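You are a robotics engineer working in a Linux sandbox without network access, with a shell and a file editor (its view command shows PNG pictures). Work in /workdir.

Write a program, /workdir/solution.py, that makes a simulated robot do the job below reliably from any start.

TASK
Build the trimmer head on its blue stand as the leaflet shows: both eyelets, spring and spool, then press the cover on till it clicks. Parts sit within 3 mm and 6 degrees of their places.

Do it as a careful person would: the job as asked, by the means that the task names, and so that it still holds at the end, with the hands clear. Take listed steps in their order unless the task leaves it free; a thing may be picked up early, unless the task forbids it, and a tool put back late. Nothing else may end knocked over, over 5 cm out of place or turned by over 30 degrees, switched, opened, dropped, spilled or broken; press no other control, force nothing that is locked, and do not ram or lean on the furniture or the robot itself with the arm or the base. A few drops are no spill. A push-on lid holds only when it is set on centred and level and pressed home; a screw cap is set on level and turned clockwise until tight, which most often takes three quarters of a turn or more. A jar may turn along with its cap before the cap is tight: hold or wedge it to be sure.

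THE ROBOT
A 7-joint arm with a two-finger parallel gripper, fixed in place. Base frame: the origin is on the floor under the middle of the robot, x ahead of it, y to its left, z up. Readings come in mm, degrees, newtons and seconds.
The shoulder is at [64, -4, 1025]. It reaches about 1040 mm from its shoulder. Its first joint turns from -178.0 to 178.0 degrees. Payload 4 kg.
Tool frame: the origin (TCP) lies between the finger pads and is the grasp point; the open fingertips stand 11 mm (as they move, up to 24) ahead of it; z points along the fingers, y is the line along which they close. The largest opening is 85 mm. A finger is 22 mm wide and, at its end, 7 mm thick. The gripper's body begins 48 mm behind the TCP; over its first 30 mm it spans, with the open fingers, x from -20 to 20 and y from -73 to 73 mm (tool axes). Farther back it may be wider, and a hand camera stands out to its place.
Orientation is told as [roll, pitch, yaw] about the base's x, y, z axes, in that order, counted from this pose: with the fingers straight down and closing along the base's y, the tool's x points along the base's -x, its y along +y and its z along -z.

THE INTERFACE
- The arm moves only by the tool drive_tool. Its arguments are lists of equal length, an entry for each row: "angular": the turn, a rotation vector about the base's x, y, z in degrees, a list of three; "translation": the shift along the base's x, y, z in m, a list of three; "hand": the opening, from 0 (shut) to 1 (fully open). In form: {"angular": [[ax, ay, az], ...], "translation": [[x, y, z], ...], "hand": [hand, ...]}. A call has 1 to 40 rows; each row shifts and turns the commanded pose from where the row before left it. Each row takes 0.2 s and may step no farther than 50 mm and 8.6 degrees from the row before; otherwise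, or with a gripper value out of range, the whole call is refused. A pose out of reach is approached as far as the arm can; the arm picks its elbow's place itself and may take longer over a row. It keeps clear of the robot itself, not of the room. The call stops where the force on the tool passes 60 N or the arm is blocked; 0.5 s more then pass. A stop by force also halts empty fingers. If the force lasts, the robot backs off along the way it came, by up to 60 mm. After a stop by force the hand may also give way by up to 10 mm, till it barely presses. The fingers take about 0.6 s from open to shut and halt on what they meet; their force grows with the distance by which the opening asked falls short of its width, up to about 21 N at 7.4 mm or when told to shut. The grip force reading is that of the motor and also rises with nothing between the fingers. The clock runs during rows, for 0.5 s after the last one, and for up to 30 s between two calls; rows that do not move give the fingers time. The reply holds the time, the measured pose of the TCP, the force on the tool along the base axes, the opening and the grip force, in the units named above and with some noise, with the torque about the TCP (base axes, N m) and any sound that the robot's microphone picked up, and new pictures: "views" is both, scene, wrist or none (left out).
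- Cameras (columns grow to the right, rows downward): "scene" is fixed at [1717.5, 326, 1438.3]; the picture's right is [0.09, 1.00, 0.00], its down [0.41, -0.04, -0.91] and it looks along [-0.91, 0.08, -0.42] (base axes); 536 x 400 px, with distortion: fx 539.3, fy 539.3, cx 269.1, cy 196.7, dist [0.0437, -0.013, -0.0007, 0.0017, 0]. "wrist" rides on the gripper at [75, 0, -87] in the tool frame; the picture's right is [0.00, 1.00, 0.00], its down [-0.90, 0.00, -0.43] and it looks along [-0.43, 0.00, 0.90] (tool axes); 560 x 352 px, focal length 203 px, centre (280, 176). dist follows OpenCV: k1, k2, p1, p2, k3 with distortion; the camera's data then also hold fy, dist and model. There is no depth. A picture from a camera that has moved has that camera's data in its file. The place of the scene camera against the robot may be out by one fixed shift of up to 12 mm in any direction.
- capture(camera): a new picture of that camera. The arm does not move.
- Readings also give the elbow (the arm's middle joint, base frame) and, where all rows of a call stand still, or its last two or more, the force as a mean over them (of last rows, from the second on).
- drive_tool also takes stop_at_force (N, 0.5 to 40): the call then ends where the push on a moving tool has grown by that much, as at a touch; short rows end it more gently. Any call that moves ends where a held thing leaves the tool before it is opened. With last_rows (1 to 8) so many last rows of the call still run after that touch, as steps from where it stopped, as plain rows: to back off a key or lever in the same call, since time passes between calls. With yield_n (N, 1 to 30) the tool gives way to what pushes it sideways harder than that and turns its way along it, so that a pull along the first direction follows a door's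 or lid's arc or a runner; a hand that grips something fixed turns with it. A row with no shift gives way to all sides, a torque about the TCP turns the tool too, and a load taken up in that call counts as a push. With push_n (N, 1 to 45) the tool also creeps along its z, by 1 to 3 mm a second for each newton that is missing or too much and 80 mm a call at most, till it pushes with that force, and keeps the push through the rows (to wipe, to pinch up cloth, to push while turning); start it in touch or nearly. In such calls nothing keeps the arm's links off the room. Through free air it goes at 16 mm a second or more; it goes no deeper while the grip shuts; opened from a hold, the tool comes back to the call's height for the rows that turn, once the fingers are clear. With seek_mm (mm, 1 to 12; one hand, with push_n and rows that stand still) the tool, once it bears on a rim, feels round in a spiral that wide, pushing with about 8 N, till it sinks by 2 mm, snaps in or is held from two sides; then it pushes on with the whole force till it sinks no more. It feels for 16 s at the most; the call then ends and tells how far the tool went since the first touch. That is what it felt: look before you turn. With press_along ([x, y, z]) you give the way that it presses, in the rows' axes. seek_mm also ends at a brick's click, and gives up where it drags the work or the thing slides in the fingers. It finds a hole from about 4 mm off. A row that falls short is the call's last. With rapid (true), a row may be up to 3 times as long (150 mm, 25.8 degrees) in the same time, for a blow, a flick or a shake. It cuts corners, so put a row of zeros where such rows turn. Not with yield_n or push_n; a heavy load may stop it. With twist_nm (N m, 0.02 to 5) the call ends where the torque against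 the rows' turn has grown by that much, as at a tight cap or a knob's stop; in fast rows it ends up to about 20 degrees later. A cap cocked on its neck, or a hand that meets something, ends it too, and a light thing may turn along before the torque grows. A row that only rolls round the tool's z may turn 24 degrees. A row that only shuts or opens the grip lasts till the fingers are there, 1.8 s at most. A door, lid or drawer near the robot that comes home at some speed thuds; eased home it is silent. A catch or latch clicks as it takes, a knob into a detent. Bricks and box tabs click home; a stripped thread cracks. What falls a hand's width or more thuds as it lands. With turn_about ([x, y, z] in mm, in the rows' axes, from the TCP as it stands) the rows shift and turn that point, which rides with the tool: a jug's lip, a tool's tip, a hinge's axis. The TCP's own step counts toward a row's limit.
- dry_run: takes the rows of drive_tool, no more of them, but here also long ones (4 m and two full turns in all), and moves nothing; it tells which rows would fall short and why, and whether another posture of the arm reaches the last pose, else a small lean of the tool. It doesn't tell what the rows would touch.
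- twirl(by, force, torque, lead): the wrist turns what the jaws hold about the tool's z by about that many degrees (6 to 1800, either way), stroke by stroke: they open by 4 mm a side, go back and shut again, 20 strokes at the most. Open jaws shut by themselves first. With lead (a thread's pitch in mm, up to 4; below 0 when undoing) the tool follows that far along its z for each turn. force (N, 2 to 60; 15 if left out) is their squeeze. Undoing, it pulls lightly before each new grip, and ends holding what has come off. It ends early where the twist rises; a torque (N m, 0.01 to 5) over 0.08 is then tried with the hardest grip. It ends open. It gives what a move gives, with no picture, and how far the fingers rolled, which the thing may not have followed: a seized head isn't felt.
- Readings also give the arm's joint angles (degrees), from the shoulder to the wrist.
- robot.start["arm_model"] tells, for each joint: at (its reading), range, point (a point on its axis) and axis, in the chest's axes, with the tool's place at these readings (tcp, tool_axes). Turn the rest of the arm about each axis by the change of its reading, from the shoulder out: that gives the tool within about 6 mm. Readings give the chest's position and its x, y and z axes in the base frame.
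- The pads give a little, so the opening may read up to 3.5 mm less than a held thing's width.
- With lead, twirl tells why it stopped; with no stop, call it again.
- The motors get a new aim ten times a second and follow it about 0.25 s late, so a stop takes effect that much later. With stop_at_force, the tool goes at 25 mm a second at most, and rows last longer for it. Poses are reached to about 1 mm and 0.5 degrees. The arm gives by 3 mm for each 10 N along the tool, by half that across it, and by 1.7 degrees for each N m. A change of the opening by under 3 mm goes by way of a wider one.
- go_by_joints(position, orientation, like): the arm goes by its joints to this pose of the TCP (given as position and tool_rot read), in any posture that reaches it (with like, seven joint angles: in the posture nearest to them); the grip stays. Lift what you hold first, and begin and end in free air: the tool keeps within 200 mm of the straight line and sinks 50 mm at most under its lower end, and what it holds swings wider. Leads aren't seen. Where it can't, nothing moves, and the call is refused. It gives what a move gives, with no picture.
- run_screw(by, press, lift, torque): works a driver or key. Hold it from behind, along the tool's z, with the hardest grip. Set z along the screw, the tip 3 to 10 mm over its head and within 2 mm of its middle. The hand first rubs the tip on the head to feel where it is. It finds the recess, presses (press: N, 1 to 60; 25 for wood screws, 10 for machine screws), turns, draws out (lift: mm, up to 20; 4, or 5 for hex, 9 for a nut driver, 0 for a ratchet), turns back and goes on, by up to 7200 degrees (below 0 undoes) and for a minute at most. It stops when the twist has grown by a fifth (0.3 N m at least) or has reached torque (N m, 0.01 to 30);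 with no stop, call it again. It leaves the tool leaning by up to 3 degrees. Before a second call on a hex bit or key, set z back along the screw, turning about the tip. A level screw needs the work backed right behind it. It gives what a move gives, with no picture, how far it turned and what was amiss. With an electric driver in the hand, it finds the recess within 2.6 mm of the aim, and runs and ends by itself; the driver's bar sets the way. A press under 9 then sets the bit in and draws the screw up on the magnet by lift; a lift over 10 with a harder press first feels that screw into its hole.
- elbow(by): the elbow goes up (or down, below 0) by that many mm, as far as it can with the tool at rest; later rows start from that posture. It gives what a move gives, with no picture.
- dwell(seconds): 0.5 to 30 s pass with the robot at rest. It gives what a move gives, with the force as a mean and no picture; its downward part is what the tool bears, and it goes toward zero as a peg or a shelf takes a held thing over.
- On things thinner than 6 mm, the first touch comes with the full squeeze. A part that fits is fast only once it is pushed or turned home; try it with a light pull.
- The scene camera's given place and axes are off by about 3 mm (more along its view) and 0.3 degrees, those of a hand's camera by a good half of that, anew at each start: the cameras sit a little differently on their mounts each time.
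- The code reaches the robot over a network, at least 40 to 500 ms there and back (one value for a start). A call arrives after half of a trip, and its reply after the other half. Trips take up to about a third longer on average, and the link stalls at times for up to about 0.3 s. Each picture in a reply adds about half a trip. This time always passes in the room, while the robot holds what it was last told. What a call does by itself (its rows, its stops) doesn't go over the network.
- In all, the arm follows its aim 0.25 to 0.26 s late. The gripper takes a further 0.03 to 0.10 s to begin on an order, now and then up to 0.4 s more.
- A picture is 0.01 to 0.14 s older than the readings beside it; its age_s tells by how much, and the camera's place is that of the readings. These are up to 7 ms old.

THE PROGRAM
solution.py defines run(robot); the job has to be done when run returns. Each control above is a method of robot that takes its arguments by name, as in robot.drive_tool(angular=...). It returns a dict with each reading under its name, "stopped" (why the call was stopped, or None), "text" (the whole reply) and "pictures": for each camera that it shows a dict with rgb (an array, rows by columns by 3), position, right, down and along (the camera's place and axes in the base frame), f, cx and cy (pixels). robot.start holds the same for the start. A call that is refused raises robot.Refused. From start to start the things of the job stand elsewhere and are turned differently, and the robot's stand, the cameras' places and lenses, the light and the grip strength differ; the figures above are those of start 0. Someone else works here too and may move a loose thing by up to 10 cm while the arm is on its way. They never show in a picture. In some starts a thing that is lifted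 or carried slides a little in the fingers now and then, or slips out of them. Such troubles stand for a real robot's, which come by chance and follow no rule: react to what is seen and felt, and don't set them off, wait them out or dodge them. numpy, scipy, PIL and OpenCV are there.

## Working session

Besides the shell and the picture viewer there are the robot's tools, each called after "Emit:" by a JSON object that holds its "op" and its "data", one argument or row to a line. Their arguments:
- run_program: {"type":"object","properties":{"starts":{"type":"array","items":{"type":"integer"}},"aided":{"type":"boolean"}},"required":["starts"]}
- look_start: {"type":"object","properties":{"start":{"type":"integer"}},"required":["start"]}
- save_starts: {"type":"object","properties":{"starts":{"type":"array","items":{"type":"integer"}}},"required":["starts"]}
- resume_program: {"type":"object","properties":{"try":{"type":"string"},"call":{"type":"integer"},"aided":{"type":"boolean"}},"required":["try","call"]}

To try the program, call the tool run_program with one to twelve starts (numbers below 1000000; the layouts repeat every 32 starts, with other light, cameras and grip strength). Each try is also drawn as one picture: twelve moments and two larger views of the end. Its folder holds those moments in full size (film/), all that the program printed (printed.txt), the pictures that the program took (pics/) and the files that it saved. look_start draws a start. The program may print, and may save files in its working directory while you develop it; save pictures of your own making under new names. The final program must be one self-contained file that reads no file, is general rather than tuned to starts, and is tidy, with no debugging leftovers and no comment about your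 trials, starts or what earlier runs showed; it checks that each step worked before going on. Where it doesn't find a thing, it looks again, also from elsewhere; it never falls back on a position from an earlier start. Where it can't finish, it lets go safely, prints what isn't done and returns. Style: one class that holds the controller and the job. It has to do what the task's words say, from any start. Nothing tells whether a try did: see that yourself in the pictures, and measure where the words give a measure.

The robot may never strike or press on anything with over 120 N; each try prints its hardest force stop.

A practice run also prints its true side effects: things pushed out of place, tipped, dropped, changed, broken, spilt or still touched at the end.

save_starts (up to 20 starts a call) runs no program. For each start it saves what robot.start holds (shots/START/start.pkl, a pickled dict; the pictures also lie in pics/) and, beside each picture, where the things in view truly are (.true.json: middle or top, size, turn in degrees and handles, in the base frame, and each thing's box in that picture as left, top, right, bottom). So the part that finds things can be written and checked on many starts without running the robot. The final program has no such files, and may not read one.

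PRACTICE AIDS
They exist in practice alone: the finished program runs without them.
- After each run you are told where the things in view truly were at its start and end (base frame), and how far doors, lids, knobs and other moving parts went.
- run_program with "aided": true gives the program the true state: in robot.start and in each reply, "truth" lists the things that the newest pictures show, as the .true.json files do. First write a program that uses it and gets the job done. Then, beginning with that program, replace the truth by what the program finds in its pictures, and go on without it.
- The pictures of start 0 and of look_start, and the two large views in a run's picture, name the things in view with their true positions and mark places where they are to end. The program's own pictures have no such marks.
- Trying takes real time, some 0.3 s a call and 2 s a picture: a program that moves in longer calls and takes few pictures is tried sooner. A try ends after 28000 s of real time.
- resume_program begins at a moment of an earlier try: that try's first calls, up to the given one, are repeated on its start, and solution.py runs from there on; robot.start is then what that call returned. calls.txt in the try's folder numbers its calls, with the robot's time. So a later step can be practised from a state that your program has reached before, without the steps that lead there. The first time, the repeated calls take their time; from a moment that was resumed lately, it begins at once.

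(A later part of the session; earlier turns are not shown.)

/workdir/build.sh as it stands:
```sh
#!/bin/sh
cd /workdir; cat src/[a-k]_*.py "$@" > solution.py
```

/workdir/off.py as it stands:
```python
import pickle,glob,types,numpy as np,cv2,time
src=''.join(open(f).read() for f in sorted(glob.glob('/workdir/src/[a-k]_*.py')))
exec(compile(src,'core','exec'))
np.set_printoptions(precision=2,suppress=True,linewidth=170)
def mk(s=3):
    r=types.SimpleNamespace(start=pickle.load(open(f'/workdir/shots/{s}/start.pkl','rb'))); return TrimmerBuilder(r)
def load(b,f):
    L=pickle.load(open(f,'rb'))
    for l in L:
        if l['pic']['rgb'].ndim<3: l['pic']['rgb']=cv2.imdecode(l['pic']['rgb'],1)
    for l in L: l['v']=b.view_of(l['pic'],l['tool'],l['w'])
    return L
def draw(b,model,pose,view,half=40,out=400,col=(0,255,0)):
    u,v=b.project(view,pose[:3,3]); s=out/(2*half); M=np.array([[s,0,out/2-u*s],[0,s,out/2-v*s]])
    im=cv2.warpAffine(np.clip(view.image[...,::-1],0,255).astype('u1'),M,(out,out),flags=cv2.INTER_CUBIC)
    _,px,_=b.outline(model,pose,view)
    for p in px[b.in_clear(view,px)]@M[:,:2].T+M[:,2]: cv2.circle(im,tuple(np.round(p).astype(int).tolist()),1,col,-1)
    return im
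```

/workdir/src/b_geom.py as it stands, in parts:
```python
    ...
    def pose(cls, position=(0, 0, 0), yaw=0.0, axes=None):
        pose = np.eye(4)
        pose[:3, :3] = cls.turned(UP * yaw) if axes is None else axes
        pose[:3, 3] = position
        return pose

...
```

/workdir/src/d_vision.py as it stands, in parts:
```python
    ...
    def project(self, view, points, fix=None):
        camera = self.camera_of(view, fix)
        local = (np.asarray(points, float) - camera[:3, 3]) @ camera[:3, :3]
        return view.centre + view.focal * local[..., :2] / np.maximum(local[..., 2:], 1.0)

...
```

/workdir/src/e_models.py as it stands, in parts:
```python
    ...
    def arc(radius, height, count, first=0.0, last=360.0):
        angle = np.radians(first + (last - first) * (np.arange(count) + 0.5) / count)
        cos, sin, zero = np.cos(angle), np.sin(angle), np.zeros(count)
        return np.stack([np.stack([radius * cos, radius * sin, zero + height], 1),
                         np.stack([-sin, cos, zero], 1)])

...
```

Emit:
{"op": "run_program", "data": {
  "starts": [1,2,4,6,9,10,15,8],
  "aided": true
}}

```text
start 1: the program ran to its end; ended at 856 s after 469 calls; force stops 0; side effects: none; picture: runs/019_start1/film.png
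truly, at the start (base frame, mm): trimmer head stand middle [370.0, 366.0, 846.0], turned 34.0 degrees; line eyelet middle [530.0, 100.0, 809.0], turned -83.0 degrees; line eyelet middle [622.0, 70.0, 813.0], turned 40.0 degrees; feed spring middle [424.0, 215.0, 811.0], turned 103.0 degrees; line spool middle [530.0, 225.0, 835.0], turned -35.0 degrees; head cover middle [735.0, 159.0, 822.0], turned 107.0 degrees; blue head parts tray middle [604.0, 202.0, 810.0], turned -45.0 degrees; filing kit lid middle [657.0, 441.0, 826.0], turned to -0.0 degrees (shut 0.0, open 120.0); filing kit pack middle [657.0, 441.0, 808.0], turned -47.0 degrees; file handle middle [643.0, 486.0, 814.0], turned -48.0 degrees
truly, at the end (base frame, mm): trimmer head stand middle [370.0, 366.0, 846.0], turned 34.0 degrees; line eyelet middle [328.0, 336.0, 873.0], turned 34.0 degrees; line eyelet middle [414.0, 394.0, 873.0], turned -146.0 degrees; feed spring middle [371.0, 365.0, 856.0], turned 121.0 degrees; line spool middle [438.0, 294.0, 835.0], turned 104.0 degrees; head cover middle [735.0, 158.0, 822.0], turned 108.0 degrees; spark plug middle [863.0, 264.0, 807.0], turned 51.0 degrees; flange nut middle [792.0, 234.0, 804.0], turned -25.0 degrees; spark plug middle [833.0, 301.0, 807.0], turned 35.0 degrees; air filter middle [905.0, 198.0, 809.0], turned -35.0 degrees; flange nut middle [767.0, 273.0, 804.0], turned -45.0 degrees; air filter middle [955.0, 135.0, 809.0], turned -51.0 degrees; chain box middle [954.0, 333.0, 808.0], turned -49.0 degrees; right guide roller middle [728.0, 401.0, 809.0], turned to -36000.0 degrees (shut -36000.0, open 36000.0); chain box middle [1039.0, 220.0, 808.0], turned -40.0 degrees; depth gauge middle [696.0, 393.0, 805.0], turned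 -45.0 degrees
truly, parts that move: filing kit lid turns from 0 (shut) to 120 (open) degrees: -0 at the start, -0 to -0 on the way, -0 at the end; left guide roller turns from -36000 (shut) to 36000 (open) degrees: -36000 at the start, -36000 to -36000 on the way, -36000 at the end; right guide roller turns from -36000 (shut) to 36000 (open) degrees: -36000 at the start, -36000 to -36000 on the way, -36000 at the end; grease gun plunger slides from 0 (shut) to 13 (open) mm: -0 at the start, -0 to -0 on the way, -0 at the end
GAVE UP
Setback: the spool slipped out of the fingers. Setback: the spool is not in sight. Setback: the spool is not in sight. Setback: the spool is not in sight. Setback: the spool is not in sight. Setback: the spool is not in sight. Setback: the hand cannot get at the spool. Setback: the spool is not in sight. done 3 calls 469 pics 143 real 954

start 2: the program ran to its end; ended at 895 s after 475 calls; force stops 0; side effects: none; picture: runs/019_start2/film.png
truly, at the start (base frame, mm): trimmer head stand middle [454.0, 398.0, 846.0], turned -139.0 degrees; line eyelet middle [520.0, 481.0, 809.0], turned 75.0 degrees; line eyelet middle [728.0, 293.0, 809.0], turned -66.0 degrees; feed spring middle [630.0, 201.0, 815.0], turned 71.0 degrees; line spool middle [612.0, 290.0, 835.0], turned -47.0 degrees; head cover middle [720.0, 170.0, 824.0], turned -47.0 degrees; trimmer head leaflet middle [245.0, 668.0, 933.0], turned -47.0 degrees; blue head parts tray middle [649.0, 214.0, 810.0], turned -47.0 degrees
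truly, at the end (base frame, mm): trimmer head stand middle [454.0, 398.0, 846.0], turned -139.0 degrees; line eyelet middle [414.0, 364.0, 873.0], turned 41.0 degrees; line eyelet middle [493.0, 432.0, 873.0], turned 41.0 degrees; feed spring middle [453.0, 400.0, 856.0], turned 146.0 degrees; line spool middle [504.0, 279.0, 836.0], turned 66.0 degrees; head cover middle [720.0, 170.0, 824.0], turned -47.0 degrees; flange nut middle [863.0, 234.0, 804.0], turned -25.0 degrees; flange nut middle [838.0, 273.0, 804.0], turned -45.0 degrees; spark plug middle [933.0, 264.0, 807.0], turned 51.0 degrees; air filter middle [976.0, 198.0, 809.0], turned -35.0 degrees; spark plug middle [904.0, 301.0, 807.0], turned 35.0 degrees; air filter middle [1025.0, 135.0, 809.0], turned -51.0 degrees; blue head parts tray middle [649.0, 214.0, 810.0], turned -47.0 degrees; right guide roller middle [799.0, 401.0, 809.0], turned to -36000.0 degrees (shut -36000.0, open 36000.0); depth gauge middle [767.0, 393.0, 805.0], turned -45.0 degrees; chain box middle [1025.0, 333.0, 808.0], turned -49.0 degrees
truly, parts that move: filing kit lid turns from 0 (shut) to 120 (open) degrees: -0 at the start, -0 to -0 on the way, -0 at the end; left guide roller turns from -36000 (shut) to 36000 (open) degrees: -36000 at the start, -36000 to -36000 on the way, -36000 at the end; right guide roller turns from -36000 (shut) to 36000 (open) degrees: -36000 at the start, -36000 to -36000 on the way, -36000 at the end
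GAVE UP
Setback: the spool slipped out of the fingers. Setback: the spool is not in sight. Setback: the spool is not in sight. Setback: the spool is not in sight. Setback: the spool is not in sight. Setback: the fingers did not close on the spool. Setback: the spool is not in sight. Setback: the spool is not in sight. done 3 calls 475 pics 135 real 921

start 4: the program ran to its end; ended at 926 s after 446 calls; force stops 0; side effects: none; picture: runs/019_start4/film.png
truly, at the start (base frame, mm): trimmer head stand middle [479.0, 294.0, 846.0], turned 63.0 degrees; line eyelet middle [636.0, 270.0, 809.0], turned 89.0 degrees; line eyelet middle [650.0, 55.0, 813.0], turned -18.0 degrees; feed spring middle [543.0, 202.0, 811.0], turned 65.0 degrees; line spool middle [693.0, 169.0, 835.0], turned 82.0 degrees; head cover middle [835.0, -12.0, 821.0], turned 93.0 degrees; trimmer head leaflet middle [248.0, 566.0, 933.0], turned -37.0 degrees; file handle middle [749.0, 380.0, 814.0], turned -48.0 degrees; filing kit lid middle [763.0, 335.0, 826.0], turned to -0.0 degrees (shut 0.0, open 120.0); filing kit pack middle [764.0, 335.0, 808.0], turned -47.0 degrees; tuning screwdriver middle [425.0, 680.0, 803.0], turned -50.0 degrees; round file middle [800.0, 359.0, 812.0], turned 133.0 degrees
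truly, at the end (base frame, mm): trimmer head stand middle [479.0, 294.0, 846.0], turned 63.0 degrees; line eyelet middle [455.0, 249.0, 873.0], turned 63.0 degrees; line eyelet middle [502.0, 341.0, 873.0], turned -117.0 degrees; line spool middle [479.0, 295.0, 881.0], turned 102.0 degrees; head cover middle [598.0, 182.0, 828.0], turned 48.0 degrees; blue head parts tray middle [711.0, 96.0, 810.0], turned -45.0 degrees; filing kit lid middle [763.0, 335.0, 826.0], turned to -0.0 degrees (shut 0.0, open 120.0); filing kit pack middle [764.0, 335.0, 808.0], turned -47.0 degrees; file handle middle [749.0, 380.0, 814.0], turned -48.0 degrees; depth gauge middle [802.0, 287.0, 805.0], turned -45.0 degrees; left guide roller middle [815.0, 315.0, 809.0], turned to -36000.0 degrees (shut -36000.0, open 36000.0); round file middle [800.0, 359.0, 812.0], turned 133.0 degrees; roller guide middle [825.0, 305.0, 808.0], turned -47.0 degrees; round file middle [806.0, 365.0, 812.0], turned 133.0 degrees; right guide roller middle [834.0, 295.0, 809.0], turned to -36000.0 degrees (shut -36000.0, open 36000.0); flat file middle [816.0, 365.0, 817.0], turned -47.0 degrees
truly, parts that move: filing kit lid turns from 0 (shut) to 120 (open) degrees: -0 at the start, -0 to -0 on the way, -0 at the end; left guide roller turns from -36000 (shut) to 36000 (open) degrees: -36000 at the start, -36000 to -36000 on the way, -36000 at the end; right guide roller turns from -36000 (shut) to 36000 (open) degrees: -36000 at the start, -36000 to -36000 on the way, -36000 at the end
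GAVE UP
Setback: the spool slipped out of the fingers. Setback: the cover slipped out of the fingers. Setback: the cover's tabs are not in sight. Setback: the cover's tabs are not in sight. Setback: the cover's tabs are not in sight. Setback: the cover's tabs are not in sight. Setback: the cover's tabs are not in sight. Setback: the cover's tabs are not in sight. done 4 calls 446 pics 128 real 962

start 6: the program ran to its end; ended at 1029 s after 537 calls; force stops 0; side effects: none; picture: runs/019_start6/film.png
truly, at the start (base frame, mm): trimmer head stand middle [378.0, 296.0, 846.0], turned 2.0 degrees; line eyelet middle [457.0, 421.0, 809.0], turned -81.0 degrees; line eyelet middle [495.0, 348.0, 809.0], turned -105.0 degrees; feed spring middle [571.0, 13.0, 811.0], turned 84.0 degrees; line spool middle [563.0, 206.0, 835.0], turned -45.0 degrees; head cover middle [725.0, 110.0, 821.0], turned 106.0 degrees; trimmer head leaflet middle [175.0, 558.0, 933.0], turned -44.0 degrees
truly, at the end (base frame, mm): trimmer head stand middle [378.0, 296.0, 846.0], turned 2.0 degrees; line eyelet middle [430.0, 299.0, 873.0], turned 2.0 degrees; line eyelet middle [326.0, 294.0, 873.0], turned 2.0 degrees; feed spring middle [379.0, 296.0, 856.0], turned 83.0 degrees; line spool middle [568.0, 140.0, 846.0], turned -131.0 degrees; head cover middle [712.0, 96.0, 821.0], turned 109.0 degrees; air filter middle [905.0, 128.0, 809.0], turned -35.0 degrees; air filter middle [955.0, 64.0, 809.0], turned -51.0 degrees; spark plug middle [863.0, 193.0, 807.0], turned 51.0 degrees; chain box middle [1039.0, 149.0, 808.0], turned -40.0 degrees; chain box middle [954.0, 262.0, 808.0], turned -49.0 degrees; spark plug middle [833.0, 230.0, 807.0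], turned 35.0 degrees; flange nut middle [792.0, 163.0, 804.0], turned -25.0 degrees; flange nut middle [767.0, 202.0, 804.0], turned -45.0 degrees; felling wedge middle [1032.0, -14.0, 812.0], turned 41.0 degrees; grease gun middle [1081.0, 308.0, 813.0], turned -145.0 degrees
truly, parts that move: filing kit lid turns from 0 (shut) to 120 (open) degrees: -0 at the start, -0 to -0 on the way, -0 at the end; left guide roller turns from -36000 (shut) to 36000 (open) degrees: -36000 at the start, -36000 to -36000 on the way, -36000 at the end; right guide roller turns from -36000 (shut) to 36000 (open) degrees: -36000 at the start, -36000 to -36000 on the way, -36000 at the end; grease gun plunger slides from 0 (shut) to 13 (open) mm: -0 at the start, -0 to -0 on the way, -0 at the end
GAVE UP
Setback: the spool slipped out of the fingers. Setback: the spool is no longer where it was. Setback: the spool is not in sight. Setback: the spool is not in sight. Setback: the spool is not in sight. Setback: the fingers did not close on the spool. Setback: the spool is not in sight. Setback: the spool is not in sight. done 3 calls 537 pics 155 real 1046

start 9: the program ran to its end; ended at 925 s after 462 calls; force stops 0; side effects: none; picture: runs/019_start9/film.png
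truly, at the start (base frame, mm): trimmer head stand middle [469.0, 419.0, 846.0], turned 7.0 degrees; line eyelet middle [502.0, 216.0, 809.0], turned -69.0 degrees; line eyelet middle [564.0, 226.0, 813.0], turned 77.0 degrees; feed spring middle [706.0, 85.0, 815.0], turned 166.0 degrees; line spool middle [620.0, 285.0, 835.0], turned 56.0 degrees; head cover middle [825.0, 131.0, 821.0], turned 44.0 degrees; trimmer head leaflet middle [200.0, 693.0, 933.0], turned -52.0 degrees
truly, at the end (base frame, mm): trimmer head stand middle [469.0, 419.0, 846.0], turned 7.0 degrees; line eyelet middle [521.0, 425.0, 873.0], turned -172.0 degrees; line spool middle [469.0, 419.0, 881.0], turned 69.0 degrees; head cover middle [597.0, 295.0, 822.0], turned 114.0 degrees; blue head parts tray middle [678.0, 206.0, 810.0], turned -42.0 degrees; filing kit lid middle [728.0, 441.0, 826.0], turned to -0.0 degrees (shut 0.0, open 120.0); filing kit pack middle [728.0, 442.0, 808.0], turned -47.0 degrees; depth gauge middle [767.0, 393.0, 805.0], turned -45.0 degrees; file handle middle [714.0, 486.0, 814.0], turned -48.0 degrees; left guide roller middle [780.0, 421.0, 809.0], turned to -36000.0 degrees (shut -36000.0, open 36000.0); roller guide middle [789.0, 411.0, 808.0], turned -47.0 degrees; round file middle [765.0, 465.0, 812.0], turned 133.0 degrees; right guide roller middle [799.0, 401.0, 809.0], turned to -36000.0 degrees (shut -36000.0, open 36000.0); round file middle [770.0, 471.0, 812.0], turned 133.0 degrees; flange nut middle [838.0, 273.0, 804.0], turned -45.0 degrees; flat file middle [780.0, 472.0, 817.0], turned -47.0 degrees
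truly, parts that move: filing kit lid turns from 0 (shut) to 120 (open) degrees: -0 at the start, -0 to -0 on the way, -0 at the end; left guide roller turns from -36000 (shut) to 36000 (open) degrees: -36000 at the start, -36000 to -36000 on the way, -36000 at the end; right guide roller turns from -36000 (shut) to 36000 (open) degrees: -36000 at the start, -36000 to -36000 on the way, -36000 at the end
GAVE UP
Setback: the spool slipped out of the fingers. Setback: the cover slipped out of the fingers. Setback: the cover's tabs are not in sight. Setback: the cover's tabs are not in sight. Setback: the cover's tabs are not in sight. Setback: the cover's tabs are not in sight. Setback: the cover's tabs are not in sight. Setback: the cover's tabs are not in sight. done 4 calls 462 pics 129 real 957

start 10: the program ran to its end; ended at 800 s after 391 calls; force stops 0; side effects: none; picture: runs/019_start10/film.png
truly, at the start (base frame, mm): trimmer head stand middle [485.0, 292.0, 846.0], turned -59.0 degrees; line eyelet middle [410.0, 175.0, 809.0], turned 89.0 degrees; line eyelet middle [681.0, 19.0, 813.0], turned -164.0 degrees; feed spring middle [357.0, 266.0, 811.0], turned 161.0 degrees; line spool middle [668.0, 127.0, 835.0], turned -148.0 degrees; head cover middle [789.0, -46.0, 821.0], turned -70.0 degrees
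truly, at the end (base frame, mm): trimmer head stand middle [485.0, 292.0, 846.0], turned -59.0 degrees; line eyelet middle [458.0, 336.0, 873.0], turned 121.0 degrees; line eyelet middle [511.0, 248.0, 873.0], turned -59.0 degrees; line spool middle [485.0, 292.0, 881.0], turned -134.0 degrees; head cover middle [485.0, 292.0, 885.0], turned -58.0 degrees; file handle middle [714.0, 345.0, 814.0], turned -48.0 degrees; filing kit lid middle [728.0, 300.0, 826.0], turned to -0.0 degrees (shut 0.0, open 120.0); filing kit pack middle [728.0, 300.0, 808.0], turned -47.0 degrees; round file middle [765.0, 324.0, 812.0], turned 133.0 degrees; round file middle [770.0, 329.0, 812.0], turned 133.0 degrees; flat file middle [780.0, 330.0, 817.0], turned -47.0 degrees; depth gauge middle [767.0, 252.0, 805.0], turned -45.0 degrees; left guide roller middle [780.0, 280.0, 809.0], turned to -36000.0 degrees (shut -36000.0, open 36000.0); roller guide middle [790.0, 269.0, 808.0], turned -47.0 degrees; right guide roller middle [799.0, 259.0, 809.0], turned to -36000.0 degrees (shut -36000.0, open 36000.0); trimmer head leaflet middle [240.0, 530.0, 933.0], turned -50.0 degrees
truly, parts that move: filing kit lid turns from 0 (shut) to 120 (open) degrees: -0 at the start, -0 to -0 on the way, -0 at the end; left guide roller turns from -36000 (shut) to 36000 (open) degrees: -36000 at the start, -36000 to -36000 on the way, -36000 at the end; right guide roller turns from -36000 (shut) to 36000 (open) degrees: -36000 at the start, -36000 to -36000 on the way, -36000 at the end; fore nut far clip slides from 0 (shut) to 4 (open) mm: -0 at the start, -0 to -0 on the way, -0 at the end; case front flap turns from 0 (shut) to 90 (open) degrees: 90.2 at the start, 90.2 to 90.2 on the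 way, 90.2 at the end; depth gauge clip slides from 0 (shut) to 4 (open) mm: -0 at the start, -0 to -0 on the way, -0 at the end; wrench clip slides from 0 (shut) to 4 (open) mm: -0 at the start, -0 to -0 on the way, -0 at the end; screwdriver clip slides from 0 (shut) to 4 (open) mm: -0 at the start, -0 to -0 on the way, -0 at the end
Setback: the spool slipped out of the fingers. Setback: the cover slipped out of the fingers. Setback: the cover is not in sight. done 5 calls 391 pics 93 real 843

start 15: the program ran to its end; ended at 943 s after 420 calls; force stops 0; side effects: none; picture: runs/019_start15/film.png
truly, at the start (base frame, mm): trimmer head stand middle [312.0, 529.0, 846.0], turned 28.0 degrees; line eyelet middle [459.0, 217.0, 813.0], turned 34.0 degrees; line eyelet middle [636.0, 337.0, 809.0], turned 101.0 degrees; feed spring middle [413.0, 473.0, 811.0], turned -126.0 degrees; line spool middle [458.0, 361.0, 835.0], turned -49.0 degrees; head cover middle [580.0, 191.0, 821.0], turned -123.0 degrees
truly, at the end (base frame, mm): trimmer head stand middle [222.0, 539.0, 846.0], turned 29.0 degrees; line eyelet middle [177.0, 514.0, 873.0], turned -151.0 degrees; line eyelet middle [267.0, 564.0, 873.0], turned 29.0 degrees; line spool middle [221.0, 540.0, 881.0], turned -35.0 degrees; head cover middle [222.0, 539.0, 885.0], turned -152.0 degrees; filing kit lid middle [551.0, 547.0, 826.0], turned to -0.0 degrees (shut 0.0, open 120.0); file handle middle [537.0, 592.0, 814.0], turned -48.0 degrees; filing kit pack middle [551.0, 548.0, 808.0], turned -47.0 degrees; round file middle [588.0, 571.0, 812.0], turned 133.0 degrees; round file middle [593.0, 577.0, 812.0], turned 133.0 degrees; depth gauge middle [590.0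, 499.0, 805.0], turned -45.0 degrees; flat file middle [603.0, 578.0, 817.0], turned -47.0 degrees; left guide roller middle [603.0, 527.0, 809.0], turned to -36000.0 degrees (shut -36000.0, open 36000.0); blue head parts tray middle [493.0, 283.0, 810.0], turned -49.0 degrees; roller guide middle [613.0, 517.0, 808.0], turned -47.0 degrees; right guide roller middle [622.0, 507.0, 809.0], turned to -36000.0 degrees (shut -36000.0, open 36000.0)
truly, parts that move: filing kit lid turns from 0 (shut) to 120 (open) degrees: -0 at the start, -0 to -0 on the way, -0 at the end; right guide roller turns from -36000 (shut) to 36000 (open) degrees: -36000 at the start, -36000 to -36000 on the way, -36000 at the end; left guide roller turns from -36000 (shut) to 36000 (open) degrees: -36000 at the start, -36000 to -36000 on the way, -36000 at the end
Setback: the spool slipped out of the fingers. Setback: the cover slipped out of the fingers. Setback: the cover's tabs are not in sight. Setback: the cover's tabs are not in sight. done 5 calls 420 pics 102 real 955

start 8: the program ran to its end; ended at 838 s after 427 calls; force stops 0; side effects: none; picture: runs/019_start8/film.png
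truly, at the start (base frame, mm): trimmer head stand middle [440.0, 422.0, 846.0], turned 135.0 degrees; line eyelet middle [646.0, 199.0, 813.0], turned 118.0 degrees; line eyelet middle [342.0, 378.0, 809.0], turned -115.0 degrees; feed spring middle [615.0, 73.0, 815.0], turned -23.0 degrees; line spool middle [578.0, 228.0, 835.0], turned -39.0 degrees; head cover middle [749.0, -10.0, 818.0], turned -52.0 degrees; trimmer head leaflet middle [170.0, 612.0, 933.0], turned -48.0 degrees; blue head parts tray middle [627.0, 158.0, 810.0], turned -39.0 degrees; filing kit lid middle [693.0, 406.0, 826.0], turned to -0.0 degrees (shut 0.0, open 120.0); file handle middle [678.0, 450.0, 814.0], turned -48.0 degrees
truly, at the end (base frame, mm): trimmer head stand middle [440.0, 422.0, 846.0], turned 135.0 degrees; line eyelet middle [477.0, 386.0, 873.0], turned 135.0 degrees; line eyelet middle [404.0, 459.0, 873.0], turned -45.0 degrees; line spool middle [541.0, 338.0, 833.0], turned 173.0 degrees; head cover middle [749.0, -10.0, 818.0], turned -52.0 degrees; air filter middle [990.0, 99.0, 809.0], turned -51.0 degrees; felling wedge middle [1068.0, 21.0, 812.0], turned 41.0 degrees; air filter middle [940.0, 163.0, 809.0], turned -35.0 degrees; felling wedge middle [1131.0, -28.0, 812.0], turned 49.0 degrees; chain box middle [1075.0, 184.0, 808.0], turned -40.0 degrees; spark plug middle [898.0, 228.0, 807.0], turned 51.0 degrees; flange nut middle [827.0, 198.0, 804.0], turned -25.0 degrees; spark plug middle [868.0, 265.0, 807.0], turned 35.0 degrees; flange nut middle [803.0, 237.0, 804.0], turned -45.0 degrees; chain box middle [990.0, 297.0, 808.0], turned -49.0 degrees; blue head parts tray middle [627.0, 158.0, 810.0], turned -39.0 degrees
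truly, parts that move: filing kit lid turns from 0 (shut) to 120 (open) degrees: -0 at the start, -0 to -0 on the way, -0 at the end; left guide roller turns from -36000 (shut) to 36000 (open) degrees: -36000 at the start, -36000 to -36000 on the way, -36000 at the end; right guide roller turns from -36000 (shut) to 36000 (open) degrees: -36000 at the start, -36000 to -36000 on the way, -36000 at the end
GAVE UP
Setback: the spool slipped out of the fingers. Setback: the spool is not in sight. Setback: the spool is not in sight. Setback: the arm was stopped on its way. Setback: the spool is not in sight. Setback: the spool is not in sight. Setback: the arm was stopped on its way. Setback: the spool is not in sight. done 3 calls 427 pics 125 real 871
```

```bash
cd /workdir && grep -H DROP runs/019*/trace.txt | cut -c1-80; cat > t.py <<'E'
from off import *
ims=[]
for s,name in((1,'spool'),(2,'spool'),(6,'spool'),(8,'spool'),(4,'cover'),(9,'cover')):
    b=mk(s); L=load(b,f'runs/019_start{s}/log.pkl')
    best=None
    for l in L[70:]:
        T=[t for t in l['truth'] if name in t['name']]
        if not T: continue
        c=np.array(T[0]['centre']); d=np.linalg.norm(l['v'].camera[:3,3]-c); px=b.project(l['v'],c)
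        if 80<px[0]<480 and 60<px[1]<240 and (best is None or d<best[0]): best=d,l,c,T[0]
    d,l,c,t=best; print(s,{k:t[k] for k in t if k!='box'})
    ims.append(draw(b,lambda e:b.arc(1,0,3),b.pose(c),l['v'],half=90,out=400))
cv2.imwrite('v/a.png',np.vstack([np.hstack(ims[:3]),np.hstack(ims[3:])]))
E
python t.py
```

```text
runs/019_start10/trace.txt:  #38 c195 DROP spool 8.0
runs/019_start10/trace.txt:   #53 c256 DROP cover 20.0
runs/019_start15/trace.txt:  #44 c216 DROP spool 8.0
runs/019_start2/trace.txt:  #44 c215 DROP spool 70.0
runs/019_start4/trace.txt:  #38 c182 DROP spool 0.0
runs/019_start4/trace.txt:   #53 c233 DROP cover 70.0
runs/019_start6/trace.txt:  #38 c192 DROP spool 8.0
runs/019_start8/trace.txt:  #38 c191 DROP spool 20.0
runs/019_start9/trace.txt:  #39 c200 DROP spool 8.0
runs/019_start9/trace.txt:   #54 c252 DROP cover 70.0
1 {'name': 'line spool', 'centre': [438.0, 294.0, 835.0], 'size': [84.0, 84.0, 62.0], 'yaw': 104.0, 'tilt': 140, 'foot_top_z': [774.0, 896.0]}
2 {'name': 'line spool', 'centre': [504.0, 279.0, 836.0], 'size': [84.0, 84.0, 62.0], 'yaw': 66.0, 'tilt': 121, 'foot_top_z': [773.0, 899.0]}
6 {'name': 'line spool', 'centre': [568.0, 140.0, 846.0], 'size': [84.0, 84.0, 62.0], 'yaw': -131.0, 'tilt': 90, 'foot_top_z': [796.0, 896.0]}
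8 {'name': 'line spool', 'centre': [541.0, 338.0, 833.0], 'size': [84.0, 84.0, 62.0], 'yaw': 173.0, 'tilt': 127, 'foot_top_z': [773.0, 893.0]}
4 {'name': 'head cover', 'centre': [598.0, 182.0, 828.0], 'size': [110.0, 110.0, 36.0], 'yaw': 48.0, 'tilt': 167, 'foot_top_z': [798.0, 858.0]}
9 {'name': 'head cover', 'centre': [597.0, 295.0, 822.0], 'size': [110.0, 110.0, 36.0], 'yaw': 114.0, 'tilt': 180, 'foot_top_z': [804.0, 840.0]}
```

View /workdir/v/a.png

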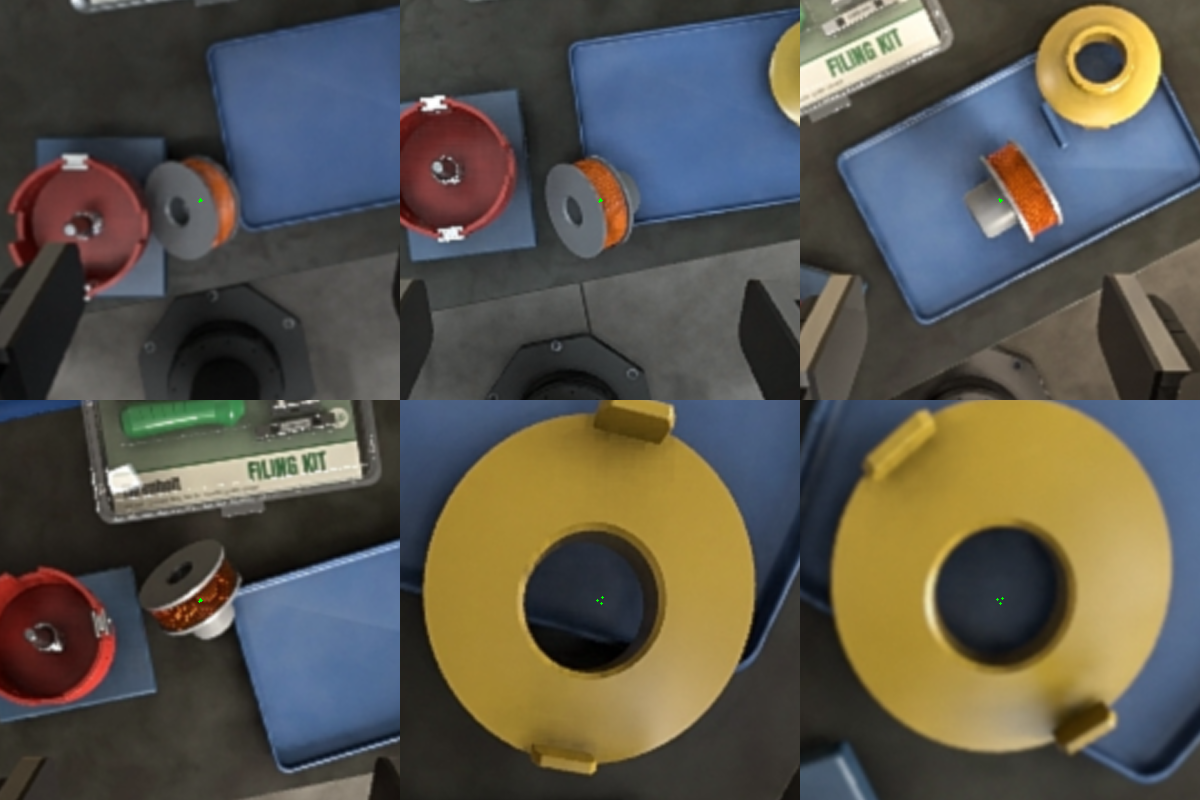

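```bash
cd /workdir && printf '\n\ndef run(robot):\n    TrimmerBuilder(robot).build()\n' > src/run.py && ./build.sh src/dev.py
```

```text
(no output)
```

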